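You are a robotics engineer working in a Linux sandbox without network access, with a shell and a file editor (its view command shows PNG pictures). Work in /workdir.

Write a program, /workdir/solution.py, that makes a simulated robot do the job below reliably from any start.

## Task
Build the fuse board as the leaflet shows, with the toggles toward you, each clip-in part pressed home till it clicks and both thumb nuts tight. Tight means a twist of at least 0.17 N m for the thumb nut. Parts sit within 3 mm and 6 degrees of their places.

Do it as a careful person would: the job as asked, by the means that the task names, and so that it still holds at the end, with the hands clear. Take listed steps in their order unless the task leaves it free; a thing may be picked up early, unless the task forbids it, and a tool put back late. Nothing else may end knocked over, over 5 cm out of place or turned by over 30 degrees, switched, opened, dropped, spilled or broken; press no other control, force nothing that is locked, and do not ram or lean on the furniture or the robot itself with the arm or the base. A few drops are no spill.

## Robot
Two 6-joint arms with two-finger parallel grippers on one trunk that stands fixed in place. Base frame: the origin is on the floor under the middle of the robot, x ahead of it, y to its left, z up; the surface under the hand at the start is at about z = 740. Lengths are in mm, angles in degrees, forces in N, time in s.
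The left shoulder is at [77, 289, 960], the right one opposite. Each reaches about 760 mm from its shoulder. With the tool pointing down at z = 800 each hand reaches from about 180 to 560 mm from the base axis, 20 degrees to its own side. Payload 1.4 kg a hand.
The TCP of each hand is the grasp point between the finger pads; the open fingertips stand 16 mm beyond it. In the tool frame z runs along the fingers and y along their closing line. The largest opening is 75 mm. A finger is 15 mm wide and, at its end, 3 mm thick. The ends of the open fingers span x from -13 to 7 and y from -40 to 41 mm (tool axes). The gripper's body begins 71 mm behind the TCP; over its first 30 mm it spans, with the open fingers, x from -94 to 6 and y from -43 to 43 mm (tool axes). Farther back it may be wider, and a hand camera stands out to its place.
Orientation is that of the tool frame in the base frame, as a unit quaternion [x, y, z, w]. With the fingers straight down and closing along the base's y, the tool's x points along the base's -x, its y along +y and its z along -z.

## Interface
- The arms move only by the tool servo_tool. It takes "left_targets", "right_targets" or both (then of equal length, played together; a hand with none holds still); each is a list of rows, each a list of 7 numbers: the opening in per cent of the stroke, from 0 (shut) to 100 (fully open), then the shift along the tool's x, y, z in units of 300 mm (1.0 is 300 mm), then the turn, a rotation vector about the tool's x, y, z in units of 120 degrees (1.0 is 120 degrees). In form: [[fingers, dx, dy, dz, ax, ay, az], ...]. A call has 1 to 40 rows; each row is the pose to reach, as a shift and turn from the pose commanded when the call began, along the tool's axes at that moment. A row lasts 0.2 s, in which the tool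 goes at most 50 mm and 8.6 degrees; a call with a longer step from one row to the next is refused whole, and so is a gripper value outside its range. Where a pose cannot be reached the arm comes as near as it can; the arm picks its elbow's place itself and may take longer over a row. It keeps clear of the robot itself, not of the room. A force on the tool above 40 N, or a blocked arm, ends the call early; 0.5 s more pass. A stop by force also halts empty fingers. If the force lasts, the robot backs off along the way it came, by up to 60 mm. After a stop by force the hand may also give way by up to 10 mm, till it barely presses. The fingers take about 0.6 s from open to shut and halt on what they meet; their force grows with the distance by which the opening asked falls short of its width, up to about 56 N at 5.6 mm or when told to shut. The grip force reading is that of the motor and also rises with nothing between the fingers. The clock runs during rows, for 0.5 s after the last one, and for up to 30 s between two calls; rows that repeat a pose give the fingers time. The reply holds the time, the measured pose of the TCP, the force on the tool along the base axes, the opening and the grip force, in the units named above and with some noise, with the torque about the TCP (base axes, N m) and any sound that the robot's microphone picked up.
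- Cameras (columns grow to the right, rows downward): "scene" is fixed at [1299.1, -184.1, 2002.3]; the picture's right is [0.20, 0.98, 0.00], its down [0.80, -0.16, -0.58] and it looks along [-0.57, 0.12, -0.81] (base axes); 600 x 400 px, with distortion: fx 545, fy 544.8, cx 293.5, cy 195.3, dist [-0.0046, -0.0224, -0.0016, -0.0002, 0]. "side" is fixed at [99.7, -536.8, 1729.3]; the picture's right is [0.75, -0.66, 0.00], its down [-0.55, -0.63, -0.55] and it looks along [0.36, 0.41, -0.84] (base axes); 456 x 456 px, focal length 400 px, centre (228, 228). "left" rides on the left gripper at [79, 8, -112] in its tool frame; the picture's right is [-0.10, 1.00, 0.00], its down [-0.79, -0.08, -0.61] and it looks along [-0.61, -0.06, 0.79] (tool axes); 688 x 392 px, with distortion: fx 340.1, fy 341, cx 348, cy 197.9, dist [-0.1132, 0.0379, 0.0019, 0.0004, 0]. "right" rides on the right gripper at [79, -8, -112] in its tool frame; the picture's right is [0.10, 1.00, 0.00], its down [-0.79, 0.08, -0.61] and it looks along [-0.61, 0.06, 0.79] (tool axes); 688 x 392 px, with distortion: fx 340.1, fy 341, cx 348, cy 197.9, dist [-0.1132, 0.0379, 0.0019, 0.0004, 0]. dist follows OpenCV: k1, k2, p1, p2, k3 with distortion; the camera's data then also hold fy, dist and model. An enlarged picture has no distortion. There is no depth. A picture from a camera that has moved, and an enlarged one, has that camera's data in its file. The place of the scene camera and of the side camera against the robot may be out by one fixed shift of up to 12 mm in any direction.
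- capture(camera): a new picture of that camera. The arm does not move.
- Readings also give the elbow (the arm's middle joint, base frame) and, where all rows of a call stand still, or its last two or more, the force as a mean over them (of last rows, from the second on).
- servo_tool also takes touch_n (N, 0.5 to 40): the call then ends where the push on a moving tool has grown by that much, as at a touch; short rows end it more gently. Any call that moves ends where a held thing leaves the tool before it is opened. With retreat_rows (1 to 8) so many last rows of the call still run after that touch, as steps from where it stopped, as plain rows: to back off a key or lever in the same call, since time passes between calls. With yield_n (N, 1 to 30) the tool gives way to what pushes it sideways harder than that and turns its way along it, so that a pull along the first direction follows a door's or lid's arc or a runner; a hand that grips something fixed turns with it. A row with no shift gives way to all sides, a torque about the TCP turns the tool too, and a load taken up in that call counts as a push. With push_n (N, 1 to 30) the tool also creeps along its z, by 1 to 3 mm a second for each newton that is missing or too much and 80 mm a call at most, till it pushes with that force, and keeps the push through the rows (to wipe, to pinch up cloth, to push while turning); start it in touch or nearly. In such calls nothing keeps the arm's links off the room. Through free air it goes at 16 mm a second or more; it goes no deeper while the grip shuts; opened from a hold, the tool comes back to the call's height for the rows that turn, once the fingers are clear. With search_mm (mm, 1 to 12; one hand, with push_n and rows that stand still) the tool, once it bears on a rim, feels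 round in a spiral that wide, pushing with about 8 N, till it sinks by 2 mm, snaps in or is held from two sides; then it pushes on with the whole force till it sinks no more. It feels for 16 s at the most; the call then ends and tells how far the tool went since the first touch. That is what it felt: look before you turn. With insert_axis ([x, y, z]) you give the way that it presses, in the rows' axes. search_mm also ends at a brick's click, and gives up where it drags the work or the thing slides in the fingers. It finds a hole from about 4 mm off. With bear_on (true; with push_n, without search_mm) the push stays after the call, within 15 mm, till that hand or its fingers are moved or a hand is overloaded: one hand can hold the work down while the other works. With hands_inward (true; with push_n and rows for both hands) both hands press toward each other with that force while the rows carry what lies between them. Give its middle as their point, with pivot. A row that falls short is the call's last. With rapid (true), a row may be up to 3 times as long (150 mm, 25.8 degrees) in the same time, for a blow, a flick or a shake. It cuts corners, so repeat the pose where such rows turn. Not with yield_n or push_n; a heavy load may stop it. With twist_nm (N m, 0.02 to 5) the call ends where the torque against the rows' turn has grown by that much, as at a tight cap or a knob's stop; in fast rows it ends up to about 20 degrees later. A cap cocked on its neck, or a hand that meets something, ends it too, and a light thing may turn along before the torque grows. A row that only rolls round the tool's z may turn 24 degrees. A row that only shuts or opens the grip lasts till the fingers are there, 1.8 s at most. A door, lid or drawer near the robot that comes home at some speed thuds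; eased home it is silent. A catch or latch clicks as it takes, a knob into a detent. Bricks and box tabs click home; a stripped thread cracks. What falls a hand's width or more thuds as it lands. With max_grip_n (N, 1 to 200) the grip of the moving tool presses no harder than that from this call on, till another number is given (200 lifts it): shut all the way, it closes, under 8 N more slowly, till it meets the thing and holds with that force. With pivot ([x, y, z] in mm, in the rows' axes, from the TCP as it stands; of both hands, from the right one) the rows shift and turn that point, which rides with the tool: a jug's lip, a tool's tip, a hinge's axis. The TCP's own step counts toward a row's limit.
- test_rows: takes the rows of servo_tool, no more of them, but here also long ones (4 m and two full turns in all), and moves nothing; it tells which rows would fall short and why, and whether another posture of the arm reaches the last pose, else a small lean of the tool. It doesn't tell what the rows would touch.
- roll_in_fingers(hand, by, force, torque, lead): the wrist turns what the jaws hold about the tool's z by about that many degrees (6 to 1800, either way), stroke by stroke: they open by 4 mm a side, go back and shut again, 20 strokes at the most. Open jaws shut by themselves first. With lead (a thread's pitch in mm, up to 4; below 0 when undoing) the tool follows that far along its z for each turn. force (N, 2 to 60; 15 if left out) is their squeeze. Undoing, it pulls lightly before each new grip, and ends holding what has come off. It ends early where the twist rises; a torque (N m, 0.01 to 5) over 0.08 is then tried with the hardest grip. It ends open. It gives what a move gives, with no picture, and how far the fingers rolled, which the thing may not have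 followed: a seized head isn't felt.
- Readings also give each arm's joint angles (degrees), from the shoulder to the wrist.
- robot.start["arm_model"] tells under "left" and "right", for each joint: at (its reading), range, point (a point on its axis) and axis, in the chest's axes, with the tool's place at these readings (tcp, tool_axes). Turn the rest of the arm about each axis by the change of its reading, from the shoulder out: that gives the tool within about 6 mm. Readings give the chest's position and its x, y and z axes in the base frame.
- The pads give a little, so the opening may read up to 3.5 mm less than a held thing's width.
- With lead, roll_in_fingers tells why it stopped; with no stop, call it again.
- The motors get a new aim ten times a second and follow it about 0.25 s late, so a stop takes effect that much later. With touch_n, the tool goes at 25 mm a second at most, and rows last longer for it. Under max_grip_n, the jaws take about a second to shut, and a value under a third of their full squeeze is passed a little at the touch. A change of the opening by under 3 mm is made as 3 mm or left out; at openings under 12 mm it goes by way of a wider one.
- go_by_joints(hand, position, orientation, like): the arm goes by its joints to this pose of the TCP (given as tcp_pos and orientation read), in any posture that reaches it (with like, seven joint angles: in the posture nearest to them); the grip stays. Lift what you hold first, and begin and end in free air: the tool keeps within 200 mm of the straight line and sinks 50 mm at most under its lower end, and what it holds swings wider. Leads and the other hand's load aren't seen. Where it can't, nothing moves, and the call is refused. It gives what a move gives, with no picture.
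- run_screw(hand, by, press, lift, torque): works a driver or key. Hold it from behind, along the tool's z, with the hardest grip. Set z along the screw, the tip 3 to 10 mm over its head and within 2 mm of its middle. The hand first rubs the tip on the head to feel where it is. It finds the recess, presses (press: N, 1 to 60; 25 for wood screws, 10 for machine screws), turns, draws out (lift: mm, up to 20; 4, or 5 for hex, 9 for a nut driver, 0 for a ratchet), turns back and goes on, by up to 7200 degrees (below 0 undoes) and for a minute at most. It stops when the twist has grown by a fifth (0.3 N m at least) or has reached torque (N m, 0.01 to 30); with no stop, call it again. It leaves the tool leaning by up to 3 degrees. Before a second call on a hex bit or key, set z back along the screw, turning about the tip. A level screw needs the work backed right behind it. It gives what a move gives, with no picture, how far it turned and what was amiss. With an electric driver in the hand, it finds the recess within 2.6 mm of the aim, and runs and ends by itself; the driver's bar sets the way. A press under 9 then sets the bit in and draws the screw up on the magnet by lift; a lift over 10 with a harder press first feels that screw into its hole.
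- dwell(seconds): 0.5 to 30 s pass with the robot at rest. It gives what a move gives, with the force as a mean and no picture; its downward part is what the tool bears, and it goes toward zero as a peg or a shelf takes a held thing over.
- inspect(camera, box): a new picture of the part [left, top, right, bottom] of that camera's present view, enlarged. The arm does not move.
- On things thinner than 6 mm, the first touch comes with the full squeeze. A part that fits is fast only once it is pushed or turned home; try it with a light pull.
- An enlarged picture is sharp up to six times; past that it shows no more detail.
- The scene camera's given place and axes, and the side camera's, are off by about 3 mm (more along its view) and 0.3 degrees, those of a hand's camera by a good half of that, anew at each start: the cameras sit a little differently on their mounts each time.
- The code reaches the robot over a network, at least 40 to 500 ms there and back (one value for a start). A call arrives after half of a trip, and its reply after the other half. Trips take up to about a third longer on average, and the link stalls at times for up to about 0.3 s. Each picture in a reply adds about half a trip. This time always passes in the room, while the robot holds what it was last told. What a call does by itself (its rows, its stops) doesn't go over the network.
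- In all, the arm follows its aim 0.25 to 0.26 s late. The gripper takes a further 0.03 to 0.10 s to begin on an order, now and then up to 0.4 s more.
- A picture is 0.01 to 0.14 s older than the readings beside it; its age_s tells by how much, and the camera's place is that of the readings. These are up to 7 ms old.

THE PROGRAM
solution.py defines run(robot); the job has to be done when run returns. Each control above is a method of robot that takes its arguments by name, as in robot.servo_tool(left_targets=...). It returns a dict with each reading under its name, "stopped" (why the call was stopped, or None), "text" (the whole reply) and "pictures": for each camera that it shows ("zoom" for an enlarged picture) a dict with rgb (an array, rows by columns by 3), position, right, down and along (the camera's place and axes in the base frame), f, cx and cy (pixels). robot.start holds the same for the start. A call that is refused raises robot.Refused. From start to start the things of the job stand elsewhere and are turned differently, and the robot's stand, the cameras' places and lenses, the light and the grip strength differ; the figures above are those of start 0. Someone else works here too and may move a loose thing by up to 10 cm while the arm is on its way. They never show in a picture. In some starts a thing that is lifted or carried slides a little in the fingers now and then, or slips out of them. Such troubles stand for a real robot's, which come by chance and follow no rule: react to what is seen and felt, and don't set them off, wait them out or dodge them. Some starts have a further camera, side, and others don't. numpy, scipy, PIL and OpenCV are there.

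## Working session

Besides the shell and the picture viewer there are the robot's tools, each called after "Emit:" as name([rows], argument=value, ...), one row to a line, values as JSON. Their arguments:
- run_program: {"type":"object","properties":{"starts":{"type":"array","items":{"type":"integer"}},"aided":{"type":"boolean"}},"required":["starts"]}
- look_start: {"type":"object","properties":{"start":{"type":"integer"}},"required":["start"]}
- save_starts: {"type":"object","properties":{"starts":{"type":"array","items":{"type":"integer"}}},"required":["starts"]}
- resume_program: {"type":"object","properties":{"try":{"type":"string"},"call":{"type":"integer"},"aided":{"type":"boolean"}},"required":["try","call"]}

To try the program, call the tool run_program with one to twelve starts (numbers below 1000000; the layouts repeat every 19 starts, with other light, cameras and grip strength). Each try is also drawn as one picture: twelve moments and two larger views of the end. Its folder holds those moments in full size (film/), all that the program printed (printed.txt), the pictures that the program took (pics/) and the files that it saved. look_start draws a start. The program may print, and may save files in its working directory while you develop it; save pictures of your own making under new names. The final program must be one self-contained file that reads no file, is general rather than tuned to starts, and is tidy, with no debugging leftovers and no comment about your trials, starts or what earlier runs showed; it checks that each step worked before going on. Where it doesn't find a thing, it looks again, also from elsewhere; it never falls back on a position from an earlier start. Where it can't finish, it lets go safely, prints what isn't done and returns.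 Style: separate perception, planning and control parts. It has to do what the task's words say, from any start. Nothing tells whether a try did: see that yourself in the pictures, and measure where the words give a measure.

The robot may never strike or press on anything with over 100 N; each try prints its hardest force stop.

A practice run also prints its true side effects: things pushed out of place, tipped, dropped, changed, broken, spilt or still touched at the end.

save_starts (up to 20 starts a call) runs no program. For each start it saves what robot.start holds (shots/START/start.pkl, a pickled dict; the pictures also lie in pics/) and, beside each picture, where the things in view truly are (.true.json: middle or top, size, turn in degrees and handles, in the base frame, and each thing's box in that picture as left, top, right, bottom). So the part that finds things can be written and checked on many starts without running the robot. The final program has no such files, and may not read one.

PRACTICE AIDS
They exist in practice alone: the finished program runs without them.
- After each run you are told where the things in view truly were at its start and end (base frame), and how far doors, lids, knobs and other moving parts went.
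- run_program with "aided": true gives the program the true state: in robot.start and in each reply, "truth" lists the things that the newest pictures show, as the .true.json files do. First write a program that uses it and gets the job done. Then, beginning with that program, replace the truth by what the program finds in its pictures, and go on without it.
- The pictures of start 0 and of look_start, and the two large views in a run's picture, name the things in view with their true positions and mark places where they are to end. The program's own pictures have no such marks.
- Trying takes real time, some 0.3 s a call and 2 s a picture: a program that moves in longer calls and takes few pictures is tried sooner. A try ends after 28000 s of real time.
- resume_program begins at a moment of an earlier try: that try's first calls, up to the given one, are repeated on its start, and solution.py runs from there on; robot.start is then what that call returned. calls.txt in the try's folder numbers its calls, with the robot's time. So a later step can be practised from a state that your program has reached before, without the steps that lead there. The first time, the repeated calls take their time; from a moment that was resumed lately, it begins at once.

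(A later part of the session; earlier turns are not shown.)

```bash
cd /workdir; cat src/60_planning.py
```

```text
# ======================================================================================
# Planning: room, routes and viewpoints
# ======================================================================================

FINGER_GAP = 6          # between each open finger and the part
ROUTE_ROOM = 22
TABLE_FRICTION = .7
NUT_WIDTH, NUT_OPENING = 24, 39


def gaps(points, obstacles, limit):
    """How far points are from some placed shapes, up to a limit."""
    flat = points.reshape(-1, 3)
    result = np.full(len(flat), float(limit))
    low, high = flat.min(0, initial=1e4), flat.max(0, initial=-1e4)
    for shape, frame in obstacles:
        corners = apply(frame, shape.corners)
        start, end = corners.min(0) - limit, corners.max(0) + limit
        if np.all(start < high) and np.all(end > low):
            near = np.nonzero(flat[:, 2] < end[2])[0]
            for axis in (1, 0):
                near = near[(flat[near, axis] > start[axis]) & (flat[near, axis] < end[axis])]
            result[near] = np.minimum(result[near], shape.gaps(apply(inverse(frame), flat[near]), limit))
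    return result.reshape(points.shape[:-1])


def clearances(arm, postures, openings, obstacles, limit, load=None):
    """The room round an arm in each of some postures, with each of its openings and any points that it carries."""
    result = np.zeros(len(postures))
    openings = np.broadcast_to(openings, (len(postures), np.shape(openings)[-1]))
    for start in range(0, len(postures), 100):
        chunk = slice(start, start + 100)
        frames = arm.model.frames(postures[chunk])
        points = [hand_points(frames[:, 6], column) for column in openings[chunk].T]
        room = [HAND_ROOM] * len(points) + [np.full(len(skin), 8) for _, skin in LINK_POINTS]
        points += [apply(frames[:, index], skin) for index, skin in LINK_POINTS]
        if load is not None:
            points, room = points + [apply(frames[:, 6], load)], room + [np.zeros(len(load))]
        points = np.concatenate(points, 1)
        result[chunk] = (np.minimum(gaps(points, obstacles + arm.keep_out, limit + 8), 3 * (points[..., 2] - TABLE - 1.2)) - np.concatenate(room)).min(1)
    return np.minimum(result, limit)


def posture_costs(arm, postures):
    """Postures near a joint's limit cost more, those beyond it without end."""
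    margins = arm.model.margins(postures)
    return np.where(margins.min(-1) > 2.5, np.sum(np.clip(1 - margins / [14, 14, 14, 14, 14, 14], 0, 1) ** 2, -1) * 2
                    + np.clip(1 - (postures[..., 2] - 25) / 45, 0, 1) ** 2 * 4, np.inf)


def failure_costs(arm, tools):
    """Tool poses like those at which a move has just failed cost more."""
    marks = np.diag([30, 0, -30])
    distances = [np.sum((apply(tools, marks) - apply(failed, marks)) ** 2, (-2, -1)) for failed in arm.failures]
    return 4 * np.sum(np.exp(-np.array(distances) / 600), 0)


def boxed(things, margin):
    """Boxes round some placed shapes, with a margin."""
    return [(Shape([box(DARK, *zip(shape.low - margin, shape.high + margin))]), frame) for shape, frame in things]


def plan_route(arm, start, goal, opening, obstacles, load=None):
    """Postures that lead from one posture to another with room to spare."""
    def room_along(path):
        dense = np.vstack([np.linspace(a, b, int(np.abs(b - a).max() / 3) + 2) for a, b in zip(path, path[1:])])
        away = [np.abs(dense - end).max(1) for end in (start, goal)]
        needed = np.minimum(ROUTE_ROOM, np.minimum(*(room - 3 + .7 * far for room, far in zip(ends, away))))
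        return np.min(clearances(arm, dense, [opening], obstacles, ROUTE_ROOM, load) - needed)

    def raised(posture, height):
        return arm.model.solve(shift(height * Z) @ arm.model.tool(posture))

    ends = clearances(arm, np.array([start, goal]), [opening], obstacles, ROUTE_ROOM, load)
    paths = [[]] + [[raised(start, height), raised(goal, height)] for height in (30, 70, 120)]
    paths += [[start + lift, goal + lift] for lift in np.outer((8, 16, 28), [0, -1, .3, .3, 0, 0])]
    random = np.random.default_rng(0)
    for spread in np.linspace(8, 35, 60):
        detour = random.normal(size=6) * spread - [0, spread, 0, 0, 0, 0]
        paths.append([start + share * (goal - start) + detour for share in random.uniform((0, .6), (.4, 1))])
    best, most = None, -12
    for path in paths:
        if all(arm.model.margins(via).min() > 1 for via in path):
            room = room_along([start, *path, goal])
            if room > most:
                best, most = path, room
            if room >= 0:
                break
    if best is None:
        raise Trouble(f'the {arm.name} arm finds no free way')
    return [*best, goal]


def plan_approach(arm, tool, opening, obstacles, ways=None, load=None):
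    """A pose in the clear from which a straight move leads to a tool pose: along the tool, from above, or between."""
    ways = unit(np.linspace(-tool[:3, 2], Z, 4)) if ways is None else ways
    lengths = np.arange(8, 121, 8)
    starts = pose(tool[:3, :3], tool[:3, 3] + lengths[:, None, None] * ways).reshape(-1, 4, 4)
    postures = arm.model.solve(starts)
    costs, room = posture_costs(arm, postures), np.zeros(len(starts))
    room[np.isfinite(costs)] = clearances(arm, postures[np.isfinite(costs)], [opening], obstacles, 16, load)
    costs, room = costs.reshape(len(lengths), -1), room.reshape(len(lengths), -1)
    tightest = np.minimum.accumulate(np.minimum(room, 6)) if load is None else 6
    costs = np.maximum.accumulate(costs) + 3 * (1 - tightest / 6) ** 2 + 6 * (1 - room / 16) + np.abs(lengths - 40)[:, None] / 50
    if not np.isfinite(costs).any():
        raise Trouble(f'the {arm.name} hand has no straight way in')
    return starts[np.argmin(costs + np.arange(len(ways)) * .1)]


def plan_viewpoint(arm, target, distance, obstacles, avoid=(), lean=0):
    """A posture from which the hand's camera has a free sight of a point, from a side not yet used."""
    toward = heading(target[:2] - (60, 300 * arm.side))
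    yaws, leans, stretches = (grid.ravel() for grid in np.meshgrid(np.arange(-100, 101, 20), np.arange(-24, 49, 12), (1, 1.2, 1.5, 1.9, 2.4)))
    turns = pointing_down(toward + yaws, leans)
    eye, sight = CAMERA_MOUNTS[arm.side][:3, 3], rot_y(-22) @ Z
    tools = pose(turns, target - (turns @ (eye + np.outer(distance * stretches, sight))[..., None])[..., 0])
    postures = arm.model.solve(tools)
    costs = posture_costs(arm, postures) + 3 * (stretches - 1) + ((leans - lean) / (30 - lean / 2)) ** 2 + norm(postures - arm.joints) / 80
    eyes = tools[:, :3, 3] + turns @ eye
    for used in avoid:
        costs += 6 * np.clip(1 - angle_between(eyes - target, used - target) / 45, 0, 1)
    best = np.isfinite(costs)
    room = clearances(arm, postures[best], [arm.opening], obstacles, 30)
    lines = target + np.linspace(.1, 1, 30)[:, None, None] * (eyes[best] - target)
    hidden = gaps(lines, obstacles, 5).min(0) < 4
    costs = costs[best] + 4 * hidden + np.where(room > 18, (30 - room) / 12, np.inf)
    if not np.isfinite(costs).any():
        raise Trouble(f'the {arm.name} camera has no viewpoint')
    return postures[best][costs.argmin()]


# ======================================================================================
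# Planning: grips, and how a part gets to its seat
# ======================================================================================

PAD = np.array([(x, 0, z) for z in range(-3, 16, 2) for x in range(5, -24, -2) if x > -6.5 - (16 - z) * .84])


@dataclass
class Grips:
    """Tool poses in a part's frame, the widths that they hold and what speaks against each."""
    tools: np.ndarray
    widths: np.ndarray
    costs: np.ndarray

    def __getitem__(self, index):
        return Grips(self.tools[index], self.widths[index], self.costs[index])

    def for_pressing(self):
        """The same grips, dearer the more a push down on the part would turn it in the fingers."""
        levers = np.sum(apply(self.tools, [(-1, 0, 10)])[:, 0] * np.cross(self.tools[:, :3, 1], Z), 1)
        return Grips(self.tools, self.widths, self.costs + (levers / 7) ** 2)


@functools.cache
def grips_of(kind):
    turns = (rot_y(np.arange(0, 360, 7.5))[:, None] @ rot_z([0, 180])).reshape(-1, 3, 3)
    fingers = np.vstack([solid.skin(12) for solid in finger_solids(1, 0)])
    found = []
    for faces in kind.faces:
        half = np.array(faces.half)
        spots = [np.linspace(-extent, extent, min(9, int(extent / 2) * 2 + 1)) * (extent > 3) for extent in half + [0, 1]]
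        spots[1] = np.r_[spots[1], [-half[1] - 2.2, half[1] + 2.2] if half[1] < 7.5 else []]
        tools = pose(turns[:, None], [(u, 0, v) for u in spots[0] for v in spots[1]]).reshape(-1, 4, 4) @ shift(1, 0, -9)
        pads = apply(tools, PAD)[..., ::2]
        touching = np.prod(np.clip((half - np.abs(pads)) / 3, 0, 1), -1)
        areas = 4 * touching.sum(1) * max(1, 8 / half[0])
        axes = pose(np.c_[faces.along, faces.across, np.cross(faces.along, faces.across)], faces.centre)
        middles = np.einsum('nk,nkc->nc', touching, pads) / (touching.sum(1)[:, None] + 1e-9)
        levers = np.abs(middles - apply(inverse(axes), kind.shape.middle)[::2]) / np.maximum(half, 12)
        keep = areas > (13 if half[1] < 7.5 and kind.weight < 1 else 24)
        tools, costs = axes @ tools[keep], 60 / areas[keep] + levers[keep] ** 2 @ [1, .2]
        points = np.vstack([(fingers + [0, faces.width / 2 + 3, 0]) * [1, s, 1] for s in (1, -1)] + [HAND_POINTS[HAND_SIDES == 0]])
        room = np.concatenate([kind.hull.gaps(apply(chunk, points).reshape(-1, 3), 4).reshape(len(chunk), -1).min(1)
                               for chunk in np.array_split(tools, 8)])
        found.append((tools[room > 2], np.full(np.sum(room > 2), faces.width), costs[room > 2]))
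    return Grips(*map(np.concatenate, zip(*found)))


def reaching_costs(arm, tools):
    """The postures for some grips from above with fairly level fingers, and what each costs before obstacles are counted."""
    level = (np.abs(tools[..., 2, 1]) < .42) & (tools[..., 2, 2] < -.25)
    postures = np.full(level.shape + (6,), np.nan)
    postures[level] = arm.model.solve(tools[level])
    room = (tools[..., 2, :3] @ HAND_EDGES.T).min(-1) + tools[..., 2, 3] - TABLE - 6
    costs = posture_costs(arm, postures) + 1.5 * (1 + tools[..., 2, 2]) + 30 * tools[..., 2, 1] ** 2 + (postures[..., 4] / 90 - 1) ** 2
    return postures, np.where(level & (room > 0) & np.isfinite(costs), costs + 2 * np.clip(1 - room / 15, 0, 1) ** 2, np.inf)


def holding_costs(arm, grips, frames, obstacles):
    """What each grip costs an arm with the part at each of some poses. A grip already made may be a tighter fit."""
    tools = frames[:, None] @ grips.tools
    postures, costs = reaching_costs(arm, tools)
    able = np.isfinite(costs + grips.costs)
    lifted = posture_costs(arm, arm.model.solve(shift(20 * Z) @ tools[able]))
    costs[able] += np.maximum(lifted - posture_costs(arm, postures[able]), 0) / 2 + failure_costs(arm, tools[able])
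    able &= np.isfinite(costs)
    widths = np.broadcast_to(grips.widths, able.shape)[able]
    room = clearances(arm, postures[able], np.add.outer(widths, [-3, 2 * FINGER_GAP]), obstacles, 6)
    costs[able] += np.where(room > (-1 if arm.held else 1), 3 * (1 - room / 6) ** 2, np.inf)
    return costs + grips.costs


@dataclass
class Move:
    """Take a part with one arm and grip, then seat it, set it down or hand it to the other arm's grip; or drag it, or screw it down."""
    cost: float
    action: str
    arm: object
    grip: Grips
    start: np.ndarray
    goal: np.ndarray
    second_grip: Grips = None


def cheapest(moves):
    return min(filter(None, moves), key=lambda move: move.cost, default=None)


class Options:
    """The grips with which one arm can hold a part at a pose, each with the best of the part's equal turns."""

    def __init__(self, arm, grips, frames, costs):
        self.arm, self.index = arm, np.nonzero(np.isfinite(costs.min(0)))[0]
        self.grips = Grips(grips.tools, grips.widths, costs.min(0))[self.index]
        self.frames = frames[costs.argmin(0)][self.index]

    @classmethod
    def at(cls, arm, kind, grips, frame, obstacles):
        return cls(arm, grips, frame @ kind.twins, holding_costs(arm, grips, frame @ kind.twins, obstacles))

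    @classmethod
    def held(cls, arm):
        return cls(arm, Grips(arm.hold[None], np.array([arm.width + 1]), np.zeros(1)), arm.held.frame[None], np.zeros((1, 1)))


def pressing_costs(arm, grips, frames):
    """A push costs more the farther the soft joints give under it."""
    postures = np.nan_to_num(arm.model.solve(frames[:, None] @ grips.tools))
    slopes = levers(arm.side, arm_frames(arm.side, postures), frames[:, None, :3, 3])
    return (norm(np.sum(slopes * slopes[..., 2:] / JOINT_STIFFNESS[:, None], -2)) / 5) ** 2


def seating_costs(arm, kind, grips, seat, obstacles):
    costs = holding_costs(arm, grips.for_pressing(), seat @ kind.twins, obstacles)
    if kind is NUT:
        return costs + np.where(grips.tools[:, 2, 2] < -.57, 20 / np.maximum(np.sum(costs < costs.min(0) + 2, 0), 1), np.inf)
    return costs + pressing_costs(arm, grips, seat @ kind.twins) * (kind is not HOOD)


def plan_direct(kind, taking, seat, obstacles):
    grips = taking.grips
    costs = seating_costs(taking.arm, kind, grips, seat, obstacles)
    if np.isfinite(costs).any():
        twin, best = np.unravel_index(costs.argmin(), costs.shape)
        return Move(costs[twin, best], 'seat', taking.arm, grips[best], taking.frames[best], seat @ kind.twins[twin])


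def plan_station(kind, taking, onward, stations, obstacles):
    """Set the part down where one of the onward grips, if any are given, is to be had. It had best be let go as it will lie."""
    lying = np.array([kind.settled(station) for station in stations]).reshape(-1, 4, 4)
    legs = [(taking, stations), (onward, lying) if onward else (taking, stations)]
    extras = (angle_between(stations[:, 2, :3], lying[:, 2, :3]) / 13) ** 2 + 1 + 3 * kind.round * (1 - lying[:, 2, 2])
    bound = extras.copy()
    for leg, frames in legs:
        some = leg.grips[np.argsort(leg.grips.costs)[::len(leg.grips.costs) // 150 + 1]]
        bound += (reaching_costs(leg.arm, frames[:, None] @ some.tools)[1] + some.costs).min(1, initial=np.inf)
    moves = []
    for index in np.argsort(bound)[:min(24, np.isfinite(bound).sum())]:
        down, up = (holding_costs(leg.arm, leg.grips, frames[index, None], obstacles)[0] for leg, frames in legs)
        best = down.argmin()
        if np.isfinite(down[best] + up.min()):
            moves.append(Move(down[best] + up.min() + extras[index], 'set down', taking.arm, taking.grips[best], taking.frames[best], stations[index]))
        if len(moves) == 4:
            break
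    return cheapest(moves)


HANDOVER_POSES = pose(Rotation.random(1200, random_state=0).as_matrix()[:, None],
                      [(340, 0, 940), (410, 0, 940), (380, 80, 960), (380, -80, 960)]).reshape(-1, 4, 4)
DRAWN_BACK = shift(0, 0, -45)


def hands_room(first, second):
    """The room between two hands on one part while either opens and draws back."""
    room = np.inf
    for still, moving in ((first, second), (second, first)):
        points = np.vstack([hand_points(inverse(still.tools) @ moving.tools @ shift(0, 0, -back), moving.widths + gap)
                            for back, gap in ((0, 0), (0, 2 * FINGER_GAP), (25, 2 * FINGER_GAP))])
        room = min(room, np.min(hand_shape(round(still.widths)).gaps(points, 20) - np.tile(HAND_ROOM, 3)))
    return room


def plan_handover(kind, taking, seating, obstacles):
    """Pass the part through the air to a grip of the other arm that can seat it."""
    def marks(grips):
        return apply(grips.tools, [(0, 0, 12), (-12, 0, -5), (-30, 0, -30), (-50, 0, -90), (84, 0, -118)]).swapaxes(0, 1)

    apart = np.array([norm(a[:, None] - b) for a, b in zip(marks(taking.grips), marks(seating.grips))])
    crowding = np.clip(1 - apart / np.array([28, 45, 90, 180, 110])[:, None, None], 0, 1)
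    totals = taking.grips.costs[:, None] + seating.grips.costs + 12 * np.sum(crowding ** 2, 0)
    totals += np.random.default_rng(0).uniform(0, .6, totals.shape)
    moves = []
    for pair in np.argsort(totals, axis=None)[:400]:
        given, taken = np.unravel_index(pair, totals.shape)
        holds = ((taking.arm, taking.grips[given]), (seating.arm, seating.grips[taken]))
        room = hands_room(holds[0][1], holds[1][1])
        if room < 7:
            continue
        frames = HANDOVER_POSES @ shift(-kind.shape.middle)
        postures = [arm.model.solve(frames @ grip.tools) for arm, grip in holds]
        costs = sum(posture_costs(arm, joints) + posture_costs(arm, arm.model.solve(frames @ grip.tools @ DRAWN_BACK))
                    + failure_costs(arm, frames @ grip.tools) + norm((joints - arm.home) / [90, 90, 90, 150, 90, 150]) ** 2 / 2
                    for (arm, grip), joints in zip(holds, postures))
        for best in np.argsort(costs)[:min(5, np.isfinite(costs).sum())]:
            links = [arm.model.body(joints[best], STROKE)[:-1] for (arm, _), joints in zip(holds, postures)]
            if all(clearances(arm, joints[best][None], [STROKE], obstacles + other, 25)[0] >= 25
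                   for (arm, _), joints, other in zip(holds, postures, links[::-1])):
                cost = holds[0][1].costs + holds[1][1].costs + costs[best] + 25 / room
                moves.append(Move(cost, 'hand over', taking.arm, holds[0][1], taking.frames[given], frames[best], holds[1][1]))
                break
        if len(moves) == 30:
            break
    return cheapest(moves)


def free_stations(kind, area, obstacles):
    """Poses in which a part can lie by itself in an area of the table."""
    near, side = area[0, 0] + kind.shape.radius * .7 + 30, min(kind.shape.radius + 50, 140)
    spots = np.array([(x, y, TABLE) for x in np.arange(max(near, 240), 620, 35) for y in np.arange(area[1, 0] + side, area[1, 1] - side, 35)])
    spots = spots[norm(np.abs(spots[:, :2]) - (60, 300)) < 560]
    room = gaps(spots + 5 * Z, obstacles, 120)
    chosen = []
    for spot in spots[np.argsort(-room)][:np.sum(room > kind.shape.radius * .6 + 12)]:
        if all(norm(spot - other) > 65 for other in chosen):
            chosen.append(spot)
    yaws = range(0, 360, 15) if len(kind.twins) < 3 else range(0, 360, 30)
    stations = np.array([pose(rot_z(yaw), spot) @ rest for spot in chosen[:16] for yaw in yaws for rest in kind.rests]).reshape(-1, 4, 4)
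    return stations[gaps(apply(stations, kind.skin), obstacles, 20).min(1, initial=20) > 15]


def plan_move(kind, takings, arms, seat, area, obstacles):
    """The cheapest next move toward a seat, or none."""
    takings = [taking for taking in takings if len(taking.frames)]
    moves = [plan_direct(kind, taking, seat, obstacles) for taking in takings]
    if takings and not any(move and move.cost < 6 for move in moves):
        seatings = [Options(arm, grips_of(kind), seat @ kind.twins, seating_costs(arm, kind, grips_of(kind), seat, obstacles)) for arm in arms]
        stations = free_stations(kind, area, obstacles)
        for taking, seating in itertools.product(takings, (seating for seating in seatings if len(seating.frames))):
            moves.append(plan_station(kind, taking, seating, stations, obstacles))
            if taking.arm is not seating.arm and kind.shape.radius > 35:
                moves.append(plan_handover(kind, taking, seating, obstacles))
    return cheapest(moves)


def plan_righting(kind, takings, area, obstacles):
    """Lay a part that is not upright on its side, where a grip is to be had that can stand it up."""
    stations, grips, moves = free_stations(kind, area, obstacles), grips_of(kind), []
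    upright = stations[:, 2, 2] > .9
    for taking in (taking for taking in takings if taking.frames[0, 2, 2] < .9 and upright.any()):
        some = np.random.default_rng(0).choice(stations[upright], 60)
        onward = Options(taking.arm, grips, some, holding_costs(taking.arm, grips, some, obstacles))
        moves.append(plan_station(kind, taking, onward, stations[~upright], obstacles))
    return cheapest(moves)


def plan_aside(kind, takings, area, obstacles, keep_free=()):
    """Set a part down where there is room, lying as it does if that can be done. One that is held too low may drop a little."""
    stations, moves = free_stations(kind, area, [*obstacles, *keep_free]), []
    for taking in (taking for taking in takings if len(taking.frames)):
        choices = [stations[(stations[:, 2, :3] @ taking.frames[0, 2, :3]) > .9], stations]
        choices += [shift(height * Z) @ stations for height in (5, 12) if taking.arm.held]
        moves.append(next(filter(None, (plan_station(kind, taking, None, choice, obstacles) for choice in choices)), None))
    return cheapest(moves)


def finger_rests(kind, frame, turns, daring):
    """Tool poses in which the shut fingers lie on a part, where they touch it, and how their height changes with their place."""
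    corners = apply(frame, kind.hull.corners)
    low, high = corners.min(0)[:2], corners.max(0)[:2]
    relief = Relief([(kind.hull, frame)], np.c_[low, high], max(.5, kind.shape.radius / 100))
    places = np.random.default_rng(0).uniform(low - 15, high + 15, (700, 2))
    finger = finger_solids(1, 0)[0].skin(2.5) - FINGERTIP * Z
    finger = finger[finger[:, 1] > 2.9]
    nudges = np.array([(0, 0), (1, 0), (0, 1), (-1, 0), (0, -1)]) * (3.5 + kind.shape.radius / 40)
    found = []
    for turn in turns:
        points = np.vstack([finger, finger * [1, -1, 1]]) @ turn.T
        heights = relief.at(places[:, None] + nudges[:, None, None] + points[:, :2]) - points[:, 2]
        tips, height = np.c_[places, heights[0].max(1)], heights.max(2)
        even = np.abs(height[1:3] + height[3:] - 2 * height[0]).max(0) < 1.5 + 3 * daring
        good = even & (height[0] + points[:, 2].min() > TABLE + 3)
        slopes = (height[1:3] - height[3:]).T / 2 / nudges.max()
        found.append([values[good] for values in (pose(turn, tips - FINGERTIP * turn[:, 2]), tips + points[heights[0].argmax(1)], slopes)])
    return map(np.concatenate, zip(*found))


def dragging_costs(kind, frame, touches, slopes, way, daring):
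    """What speaks against pulling a part some way at each touch: that the fingers slip, or that it tips."""
    force = TABLE_FRICTION * way - Z
    slant = angle_between(np.c_[slopes, -np.ones(len(slopes))], force)
    corners = apply(frame, kind.hull.corners)
    edges = ConvexHull(corners[corners[:, 2] < np.sort(corners[:, 2])[3] + 2, :2], qhull_options='QJ').equations
    aims = touches + (touches[:, 2:] - TABLE) * force
    footing = -np.max(aims[:, :2] @ edges[:, :2].T + edges[:, 2], 1)
    return np.where((slant < 36 + 10 * daring) & (footing > 3 - 4 * daring), (slant / 14) ** 2 - np.minimum(footing, 10) / 2, np.inf)


def plan_drag(kind, frame, arm, obstacles, daring):
    """Slide a part nearer to an arm's shoulder under its shut fingers, which lie on its top or reach over an edge.
    A daring plan takes a greater risk that they slip off."""
    middle = apply(frame, kind.shape.middle)
    outward = (middle - (60, 300 * arm.side, 0)) * (1, 1, 0)
    turns = pointing_down(heading(outward), np.arange(0, 66, 5))[:, None] @ rot_z([-110, -90, -60, 0, 60, 90, 110])
    tools, touches, slopes = finger_rests(kind, frame, turns.reshape(-1, 3, 3), daring)
    costs = posture_costs(arm, arm.model.solve(tools)) + posture_costs(arm, arm.model.solve(shift(20 * Z) @ tools)) / 2
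    costs += failure_costs(arm, tools) + 2 * (1 + tools[:, 2, 2]) + 3 * (norm(touches - middle) / kind.shape.radius) ** 2

    def fitting(chosen, slide):
        postures = arm.model.solve(shift(slide + 5 * Z) @ tools[chosen])
        able = np.isfinite(posture_costs(arm, postures))
        able[able] = clearances(arm, postures[able], [0], obstacles + [(kind.hull, shift(slide) @ frame)], 4) > 1.5
        return chosen[able]

    starts = np.argsort(costs)[:np.isfinite(costs).sum()]
    starts = fitting(starts[::len(starts) // 900 + 1], 0 * Z)
    slides = (np.arange(30, 151, 30)[:, None, None] * (rot_z(np.arange(-90, 91, 10)) @ -unit(outward))).reshape(-1, 3)
    gains = norm(outward) - np.maximum(norm(outward + slides), 520) - .05 * norm(slides)
    skin, best = apply(frame, kind.skin), None
    needed = min(gaps(skin, obstacles, 14).min() - 1, 12)
    for slide, gain in zip(slides[gains > 8], gains[gains > 8]):
        totals = costs[starts] + dragging_costs(kind, frame, touches[starts], slopes[starts], unit(slide), daring) + 40 - 3 * np.log(gain)
        order, steps = np.argsort(totals)[:min(40, np.sum(totals < (best.cost if best else 43 + 12 * daring)))], np.linspace(0, slide, 7)[1:]
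        if len(order) and gaps(skin + steps[:, None], obstacles, 14).min() > needed:
            for index in functools.reduce(fitting, steps[1::2], starts[order])[:1]:
                best = Move(totals[starts == index][0], 'drag', arm, Grips(inverse(frame) @ tools[index], 0, 0), frame, shift(slide) @ frame)
    return best


def way_to(part):
    """The strip of table between a part and the nearer shoulder, as an obstacle."""
    inward = (60, 300 * np.sign(part.middle[1])) - part.middle[:2]
    half = part.kind.shape.radius + 30
    return Shape([box(WOOD, (-half, half + 150), max(half, 110), (0, 100))]), pose(rot_z(heading(inward)), (*part.middle[:2], TABLE))


# ======================================================================================
# Planning: the way into a seat. The arms are less exact than the seats are wide, so a part
# goes in tilted and a little short, is pushed against its guides, and only then is levelled.
# A way is a list of poses relative to the seat, each with a force, in the board's axes.
# ======================================================================================

def way_in(corner, tilt, short, height=0, run=14):
    """The way on which one corner leads; the part meets its guides at some height over the seat."""
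    tilted = shift(height * Z) @ shift(corner) @ pose(rotation(tilt)) @ shift(-np.array(corner))
    short = np.r_[short, 0]
    push = -4 * unit(short)
    way = [(shift(short + run * Z) @ tilted, 0 * Z), (shift(short) @ tilted, -Z), (tilted, push - 3 * Z), (shift(height * Z), .6 * push - 3 * Z)]
    return way + [(np.eye(4), -4 * Z)] * (height > 0)


def way_onto_rail(side, tilt, first):
    """One foot leads; the part comes down beside its neighbour and keeps against it."""
    (above, _), (landed, down), (tilted, push), (level, _) = way_in((0, 17.8 * side, 2.4), (-side * tilt, 0, 0), (0, 3 * side), run=17)
    if first:
        return [(shift(2 * X) @ above, 0 * Z), (shift(2 * X) @ landed, down), (shift(X) @ tilted, push), (level, -3 * (X + Z))]
    return [(shift(5 * X) @ above, 0 * Z), (above, -1.5 * X), (landed, down - 2 * X), (tilted, push - 2 * X), (level, -3 * (X + Z))]


def ways_in(kind, seat, share):
    """The ways to choose from, with a share of the full tilt."""
    corners = list(itertools.product((-1, 1), (-1, 1)))
    if kind in (BLUE_BAR, GREEN_BAR):
        return [way_in((40 * x, 7 * y, 0), share * np.array([-10 * y, 2 * x, 0]), (-2.5 * x, -2.5 * y)) for x, y in corners]
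    if kind is GROMMET:
        return [way_in(10 * way, share * 14 * np.cross(Z, way), -4 * way[:2]) for way in rot_z(np.arange(0, 360, 45)) @ X]
    if kind is HOOD:
        return [way_in((90.5 * x, -23 * x, 47.5), share * np.array([3.5 * x, x, 0]), (2.5 * x, -2.5 * x), 15.5, 20) for x in (-1, 1)]
    if kind is COVER:
        return [way_in((90.5 * x, 23.5 * y, 0), share * np.array([-5 * y, 1.3 * x, 0]), (2.5 * x, 2.5 * y), 12, 22) for x, y in corners]
    return [way_onto_rail(side, 6 * share, seat[0, 3] < RAIL_ROW[0][1] + 1) for side in (-1, 1)]


def plan_entry(arm, ways, place, tool, obstacles):
    """The way that suits an arm best; the tool's final pose is given relative to the seat's place."""
    costs = []
    for way in ways:
        postures = arm.model.solve(np.array([place @ step @ tool for step, _ in way]))
        cost = posture_costs(arm, postures).max()
        costs.append(cost + np.sum((1 - clearances(arm, postures, [arm.width], obstacles, 6) / 6) ** 2) if np.isfinite(cost) else cost)
    return ways[np.argmin(costs)] if np.isfinite(costs).any() else None


def plan_stroke(arm, frame, hold, obstacles):
    """A nut's poses, five degrees apart, along the longest clockwise turn that an arm gives it with ease."""
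    frames = frame @ pose(rot_z(-np.arange(0, 720, 5)))
    postures = arm.model.solve(frames @ hold)
    costs = posture_costs(arm, postures)
    clear = np.isfinite(costs)
    clear[clear] = clearances(arm, postures[clear], [NUT_WIDTH - 3, NUT_OPENING], obstacles, 3) > 0
    clear &= np.abs(np.diff(postures, axis=0, prepend=postures[:1])).max(1) < 20
    for leeway in (.6, 1.2, 2.5):
        able = clear & (costs < costs.min(initial=9, where=clear) + leeway)
        longest = max((list(run) for good, run in itertools.groupby(range(len(frames)), lambda index: able[index]) if good), key=len, default=[])
        if len(longest) > 12 - leeway:
            return frames[longest[:42]]
    raise Trouble('the thumb nut cannot be turned with this grip')


def plan_turning(arm, seat, obstacles):
    """The grip with which an arm best screws down a nut that sits on its stud."""
    grips, moves = grips_of(NUT), []
    costs = seating_costs(arm, NUT, grips, seat, obstacles).min(0)
    for index in np.argsort(costs)[:min(25, np.isfinite(costs).sum())]:
        with contextlib.suppress(Trouble):
            stroke = plan_stroke(arm, seat, grips.tools[index], obstacles)
            cost = costs[index] + 30 / len(stroke) + failure_costs(arm, seat @ grips.tools[index])
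            moves.append(Move(cost, 'screw down', arm, grips[index], seat, seat))
    return cheapest(moves)
```

```bash
cd /workdir; cat src/90_hands.py
```

```text
# ======================================================================================
# Control: taking, passing, setting down and seating parts
# ======================================================================================

class Handler:
    def __init__(self, scene):
        self.scene, self.cameras = scene, scene.cameras

    def look_at_held(self, arm, from_afar=False):
        if abs(arm.width - arm.held_width) > 4.5:
            raise arm.loss()
        corners = apply(arm.tool @ inverse(arm.hold), arm.held.kind.hull.corners)
        views = [self.cameras.take(arm.name, corners, 2.5)]
        views += [self.cameras.take(name, corners, 6) for name in self.cameras.fixed if from_afar or arm.held.kind.large]
        self.scene.refit_held(arm, views)

    @staticmethod
    def reach(arm, hover, goal, tolerance):
        """Go straight from a pose in the clear to a goal. Small steps go astray, so after a miss the whole way is gone again."""
        arm.settle(hover, 12 * unit(hover[:3, 3] - goal[:3, 3]), 1.5, 2)
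        for allowed in tolerance * np.array([1, 1.15, 1.4, 2.5]):
            arm.move(goal, 40)
            if norm(arm.tool[:3, 3] - goal[:3, 3]) < allowed:
                return
            arm.move(shift(min(1, 25 / norm(hover[:3, 3] - goal[:3, 3])) * (hover - goal)[:3, 3]) @ goal, 50, free=False)
        raise Trouble(f'the {arm.name} hand does not get to the part')

    def close_on(self, arm, part, hold, width):
        arm.grip(0, part.kind.squeeze)
        if abs(arm.width + 1 - width) > 4:
            raise Trouble(f'the fingers did not close on the {part.kind.name} as they should')
        miss = untwist(inverse(part.frame @ hold) @ arm.tool)
        arm.held, arm.hold, arm.held_width, arm.mishaps = part, hold @ twist(miss * (1, 0, 1, 0, 1, 0)), arm.width, 0

    def let_go(self, arm):
        """Open the fingers and draw them back. Returns the part."""
        part, opening = arm.held, min(STROKE, arm.width + 1 + 2 * FINGER_GAP)
        arm.anchor()
        part.frame, arm.held = arm.tool @ inverse(arm.hold), None
        arm.grip(opening)
        self.withdraw(arm)
        return part

    def lower_and_let_go(self, arm):
        """Put the held part down on whatever is under it. Returns the part."""
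        part, depths = arm.held, np.arange(0, 400, 3)
        skins = apply(arm.tool @ inverse(arm.hold), part.kind.skin) - np.multiply.outer(depths, Z)[:, None]
        room = np.minimum(gaps(skins, self.scene.obstacles(part), 3), skins[..., 2] - TABLE).min(1)
        with contextlib.suppress(Trouble):
            arm.move(shift(-depths[np.argmax(room < 1)] * Z) @ arm.tool, SLOW, free=False)
        return self.let_go(arm) if arm.held else part

    def withdraw(self, arm):
        """Draw an empty hand back into the clear."""
        if arm.opening == 0:
            arm.grip(min(STROKE, max(arm.width + 1 + 2 * FINGER_GAP, 24)))
        obstacles = self.scene.obstacles() + self.scene.other(arm).body()
        if clearances(arm, arm.joints[None], [arm.width], obstacles, 20)[0] < 15:
            arm.move(plan_approach(arm, arm.tool, arm.width, obstacles), 50, free=False)

    def lift(self, arm):
        load = apply(inverse(arm.hold), arm.held.kind.skin)
        arm.move(plan_approach(arm, arm.tool, arm.width, self.scene.obstacles(arm.held), Z[None], load), 50, free=False)

    def approach(self, part, move, opening):
        """Go near a part and look at it. Returns a pose in the clear and the tool's pose at the part."""
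        scene, arm, hold = self.scene, move.arm, move.grip.tools
        part.frame = move.start
        arm.anchor()
        hover = plan_approach(arm, part.frame @ hold, opening, scene.obstacles())
        scene.travel(arm, arm.posture(hover), opening)
        if not scene.relocate(part, self.cameras.take(arm.name)):
            raise Trouble(f'the {part.kind.name} lies otherwise than was thought')
        part.frame = min(part.frame @ part.kind.twins, key=lambda frame: norm(untwist(inverse(move.start) @ frame)))
        return shift(hover[:3, 3] - (move.start @ hold)[:3, 3]) @ part.frame @ hold, part.frame @ hold

    def take(self, part, move):
        arm = move.arm
        self.reach(arm, *self.approach(part, move, min(STROKE, move.grip.widths + 2 * FINGER_GAP)), 2)
        try:
            self.close_on(arm, part, move.grip.tools, move.grip.widths)
        except Trouble:
            raise Lost(part, 'was not between the fingers') from None
        self.lift(arm)
        self.look_at_held(arm)

    def drag(self, part, move):
        arm, slide = move.arm, move.goal[:3, 3] - move.start[:3, 3]
        hover, touch = self.approach(part, move, 0)
        self.reach(arm, hover, shift(5 * Z) @ touch, 2.5)
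        for share, speed in ((0, SLOW), (.5, 40), (1, 40)):
            tool = shift(share * slide) @ touch
            push = arm.lean(-5 * Z + 3 * unit(share * slide), apply(tool, FINGERTIP * Z), arm.posture(tool))
            arm.move(tool, speed, free=False, push=push)
        part.frame = shift((arm.tool - touch)[:3, 3] * (1, 1, 0)) @ part.frame
        arm.anchor()
        arm.move(shift(25 * Z) @ arm.tool, 50, free=False)
        self.withdraw(arm)
        self.scene.search(part)
        if norm((part.middle - apply(move.start, part.kind.shape.middle))[:2]) < 10:
            raise Trouble(f'the {part.kind.name} did not follow the fingers')

    def hover_over(self, arm, frame):
        """Carry the held part to a place straight above a pose. Returns the height."""
        load = apply(inverse(arm.hold), arm.held.kind.skin)
        hover = plan_approach(arm, frame @ arm.hold, arm.width, self.scene.obstacles(arm.held), Z[None], load)
        self.scene.travel(arm, arm.posture(hover))
        return hover[2, 3] - (frame @ arm.hold)[2, 3]

    def set_down(self, arm, frame):
        height = self.hover_over(arm, frame)
        if arm.mishaps < 2:
            self.look_at_held(arm)
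        arm.settle(shift(height * Z) @ frame @ arm.hold, 12 * Z, 1.5)
        arm.move(shift(8 * Z) @ frame @ arm.hold, 50)
        arm.move(shift(-2 * Z) @ frame @ arm.hold, SLOW, free=False)
        part = self.let_go(arm)
        part.frame = part.kind.settled(frame)
        self.scene.relocate(part, self.cameras.take(arm.name))
        if part.kind is NUT and arm.mishaps > 1:
            self.scene.examine(part)

    def hand_over(self, giver, frame, grip):
        scene, taker, part = self.scene, self.scene.other(giver), giver.held
        scene.travel(giver, giver.posture(frame @ giver.hold))
        self.look_at_held(giver)
        opening = min(STROKE, grip.widths + 2 * FINGER_GAP)
        scene.travel(taker, taker.posture(giver.tool @ inverse(giver.hold) @ grip.tools @ DRAWN_BACK), opening)
        frame = giver.tool @ inverse(giver.hold)
        fit = scene.match(self.cameras.take(taker.name), part, frame, (3, 3, 3, 1.5, 1.5, 1.5))
        part.frame = fit.frame if fit.score > HELD_FIT else frame
        goal = part.frame @ grip.tools
        self.reach(taker, goal @ DRAWN_BACK, goal, 2)
        self.close_on(taker, part, grip.tools, grip.widths)
        giver.held = None
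        giver.grip(min(STROKE, giver.width + 1 + 2 * FINGER_GAP))
        giver.anchor()
        giver.move(giver.tool @ DRAWN_BACK, 50, free=False)
        scene.park(giver)
        taker.anchor()
        self.look_at_held(taker)

    def line_up(self, arm, frame, tolerance, from_afar=False):
        """Hold a part still at a pose over the board, as checked by the cameras."""
        corners = arm.held.kind.hull.corners
        for attempt in range(6):
            self.scene.register(arm)
            self.look_at_held(arm, from_afar and not attempt)
            misses = apply(arm.held.frame, corners) - apply(frame, corners)
            if norm(misses * (1, 1, .5)).max() < tolerance * (1 + attempt / 6):
                return
            arm.settle(frame @ arm.hold, 12 * Z, 1, 2)
        raise Trouble(f'the {arm.held.kind.name} cannot be held still over its seat')

    def enter(self, arm, seat):
        """Bring the held part into its seat, as far as it goes without force."""
        scene, part = self.scene, arm.held
        place, turn = scene.board @ shift(seat[:3, 3]), pose(seat[:3, :3])
        for share in (1, .6, .3):
            way = plan_entry(arm, ways_in(part.kind, seat, share), place, turn @ arm.hold, scene.obstacles(part))
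            if way:
                break
        else:
            raise Trouble(f'the {part.kind.name} cannot be brought to its seat with this grip')
        first = place @ way[0][0] @ turn
        height = self.hover_over(arm, first)
        self.line_up(arm, shift(height * Z) @ first, 3.5, from_afar=True)
        arm.move(first @ arm.hold, 40)
        self.line_up(arm, first, 2.2)
        for step, force in way[1:]:
            arm.move(place @ step @ turn @ arm.hold, SLOW, free=False, push=arm.lean(place[:3, :3] @ force, place[:3, 3]))
        return place[:3, :3] @ (way[-1][1] * (.5, .5, 0))

    def raise_grip(self, arm, frame):
        """Where the fingers would keep a part from going home, take it again a little higher."""
        tools = pose(place=np.outer(np.arange(7), Z)) @ frame @ arm.hold
        room = clearances(arm, arm.model.solve(tools), [arm.width], self.scene.obstacles(arm.held), 2.5)
        if room[0] < min(1.2, room[-1] - 1):
            part, width = arm.held, arm.width + 1
            arm.anchor()
            arm.held = None
            arm.grip(width + 7)
            arm.move(shift(Z) @ tools[room.argmax()], SLOW, free=False)
            part.frame = shift(Z) @ frame
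            self.close_on(arm, part, inverse(frame) @ tools[room.argmax()], width)

    def clip_in(self, arm, seat):
        scene, part, clicks = self.scene, arm.held, arm.clicks
        aside = self.enter(arm, seat)
        if arm.clicks == clicks:
            self.raise_grip(arm, scene.board @ seat)
            arm.press((scene.board @ seat)[:3, 3], aside)
        if arm.clicks == clicks:
            self.lift(arm)
            raise Trouble(f'the {part.kind.name} did not click')
        self.let_go(arm)
        part.frame, part.seated = scene.board @ seat, True

    def lay_on(self, arm, seat):
        """Put the hood over the rail's parts and the studs."""
        scene, part = self.scene, arm.held
        self.enter(arm, seat)
        arm.anchor()
        if apply(inverse(scene.board @ seat) @ arm.tool @ inverse(arm.hold), part.kind.hull.corners[:4])[:, 2].mean() > 2.5:
            self.lift(arm)
            raise Trouble(f'the {part.kind.name} did not go down')
        self.let_go(arm)
        part.frame, part.seated = scene.board @ seat, True

    def start_nut(self, arm, seat):
        """Set the held nut on its stud, give it one stroke, and try it with a light pull."""
        scene, part = self.scene, arm.held
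        stroke = plan_stroke(arm, scene.board @ seat @ shift(THREAD_LENGTH * Z), arm.hold, scene.obstacles(part))
        stroke = stroke[max(0, len(stroke) // 2 - 7):]
        above = shift(8 * Z) @ stroke[0]
        self.line_up(arm, shift(self.hover_over(arm, above) * Z) @ above, 3.5, from_afar=True)
        arm.move(above @ arm.hold, 40)
        self.line_up(arm, above, 1.4)
        arm.move(shift(-Z) @ stroke[0] @ arm.hold, SLOW, free=False)
        for piece in [stroke[:1], *np.array_split(stroke[1:], len(stroke) // 8)]:
            down = arm.lean(-3 * Z, stroke[0, :3, 3], arm.posture(piece[-1] @ arm.hold))
            arm.follow([arm.posture(frame @ arm.hold) for frame in piece], STEADY, free=False, push=down)
        arm.move(stroke[-1] @ arm.hold, SLOW, free=False, push=-2 * down)
        caught = (arm.tool @ inverse(arm.hold))[2, 3] < stroke[-1, 2, 3] + 6.5
        arm.anchor()
        if not caught:
            self.lift(arm)
            raise Trouble('the thumb nut did not catch its thread')
        self.let_go(arm)
        part.frame, part.seated, part.fast = scene.board @ seat, True, False

    @staticmethod
    def take_again(arm, tools, tolerance):
        """Open the fingers round a nut, turn back to the first of some tool poses, and shut them."""
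        arm.anchor()
        arm.grip(NUT_OPENING)
        nearest = np.argmin(norm(arm.model.solve(tools) - arm.joints))
        arm.follow([arm.posture(tool) for tool in tools[nearest::-1]])
        arm.settle(tools[0], 10 * Z, tolerance, 2)
        arm.grip(0, NUT.squeeze)
        if abs(arm.width - NUT_WIDTH) > 4:
            raise Trouble('the fingers did not close on the thumb nut')

    def tighten(self, arm, tools):
        """Twist a stalled nut slowly till the fingers slip, which is well before its thread would strip. Returns the greatest torque."""
        tools, torques = tools[max(0, len(tools) // 2 - 5):][:10], [0]
        self.take_again(arm, tools, 1.3)
        with contextlib.suppress(Trouble):
            for tool in tools[1:]:
                arm.follow([arm.posture(tool)], SLOW, free=False)
                torques.append(arm.torque)
        return max(torques)

    def screw_down(self, part, move):
        """Run a nut down by strokes till it stalls, and tighten it till the twist has twice been well over what is asked."""
        scene, arm = self.scene, move.arm
        tools = shift(Z) @ plan_stroke(arm, move.goal, move.grip.tools, scene.obstacles(part)) @ move.grip.tools
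        middle = tools[len(tools) // 2]
        hover = plan_approach(arm, middle, NUT_OPENING, scene.obstacles())
        arm.anchor()
        scene.travel(arm, arm.posture(hover), NUT_OPENING)
        if scene.match(scene.register(arm), part, shift(3 * Z) @ part.frame, (1, 1, 4, .5, .5, .01)).score < HELD_FIT:
            part.seated = False
            raise Lost(part, 'is not on its stud')
        self.reach(arm, hover, middle, 2)
        idle, proofs, turns = [.05], 0, 0
        while proofs < 2:
            if turns > 2 * THREAD_LENGTH / THREAD_PITCH:
                part.frame, part.seated = shift(THREAD_LENGTH * Z) @ part.frame, False
                raise Trouble('the thumb nut does not get tight')
            if not proofs:
                self.take_again(arm, tools, 3)
                turns += 5 * len(tools) / 360
                with contextlib.suppress(Trouble):
                    arm.follow([arm.posture(tool) for tool in tools[1:]], free=False, twist_nm=2 * TIGHT)
                    if arm.torque < np.median(idle) + .8 * TIGHT:
                        idle.append(arm.torque)
                        continue
            turns += .2
            proofs += self.tighten(arm, tools) - np.clip(np.median(idle), 0, .1) > 1.5 * TIGHT
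        part.fast = True
        arm.anchor()
        arm.grip(NUT_OPENING)
        self.withdraw(arm)
```

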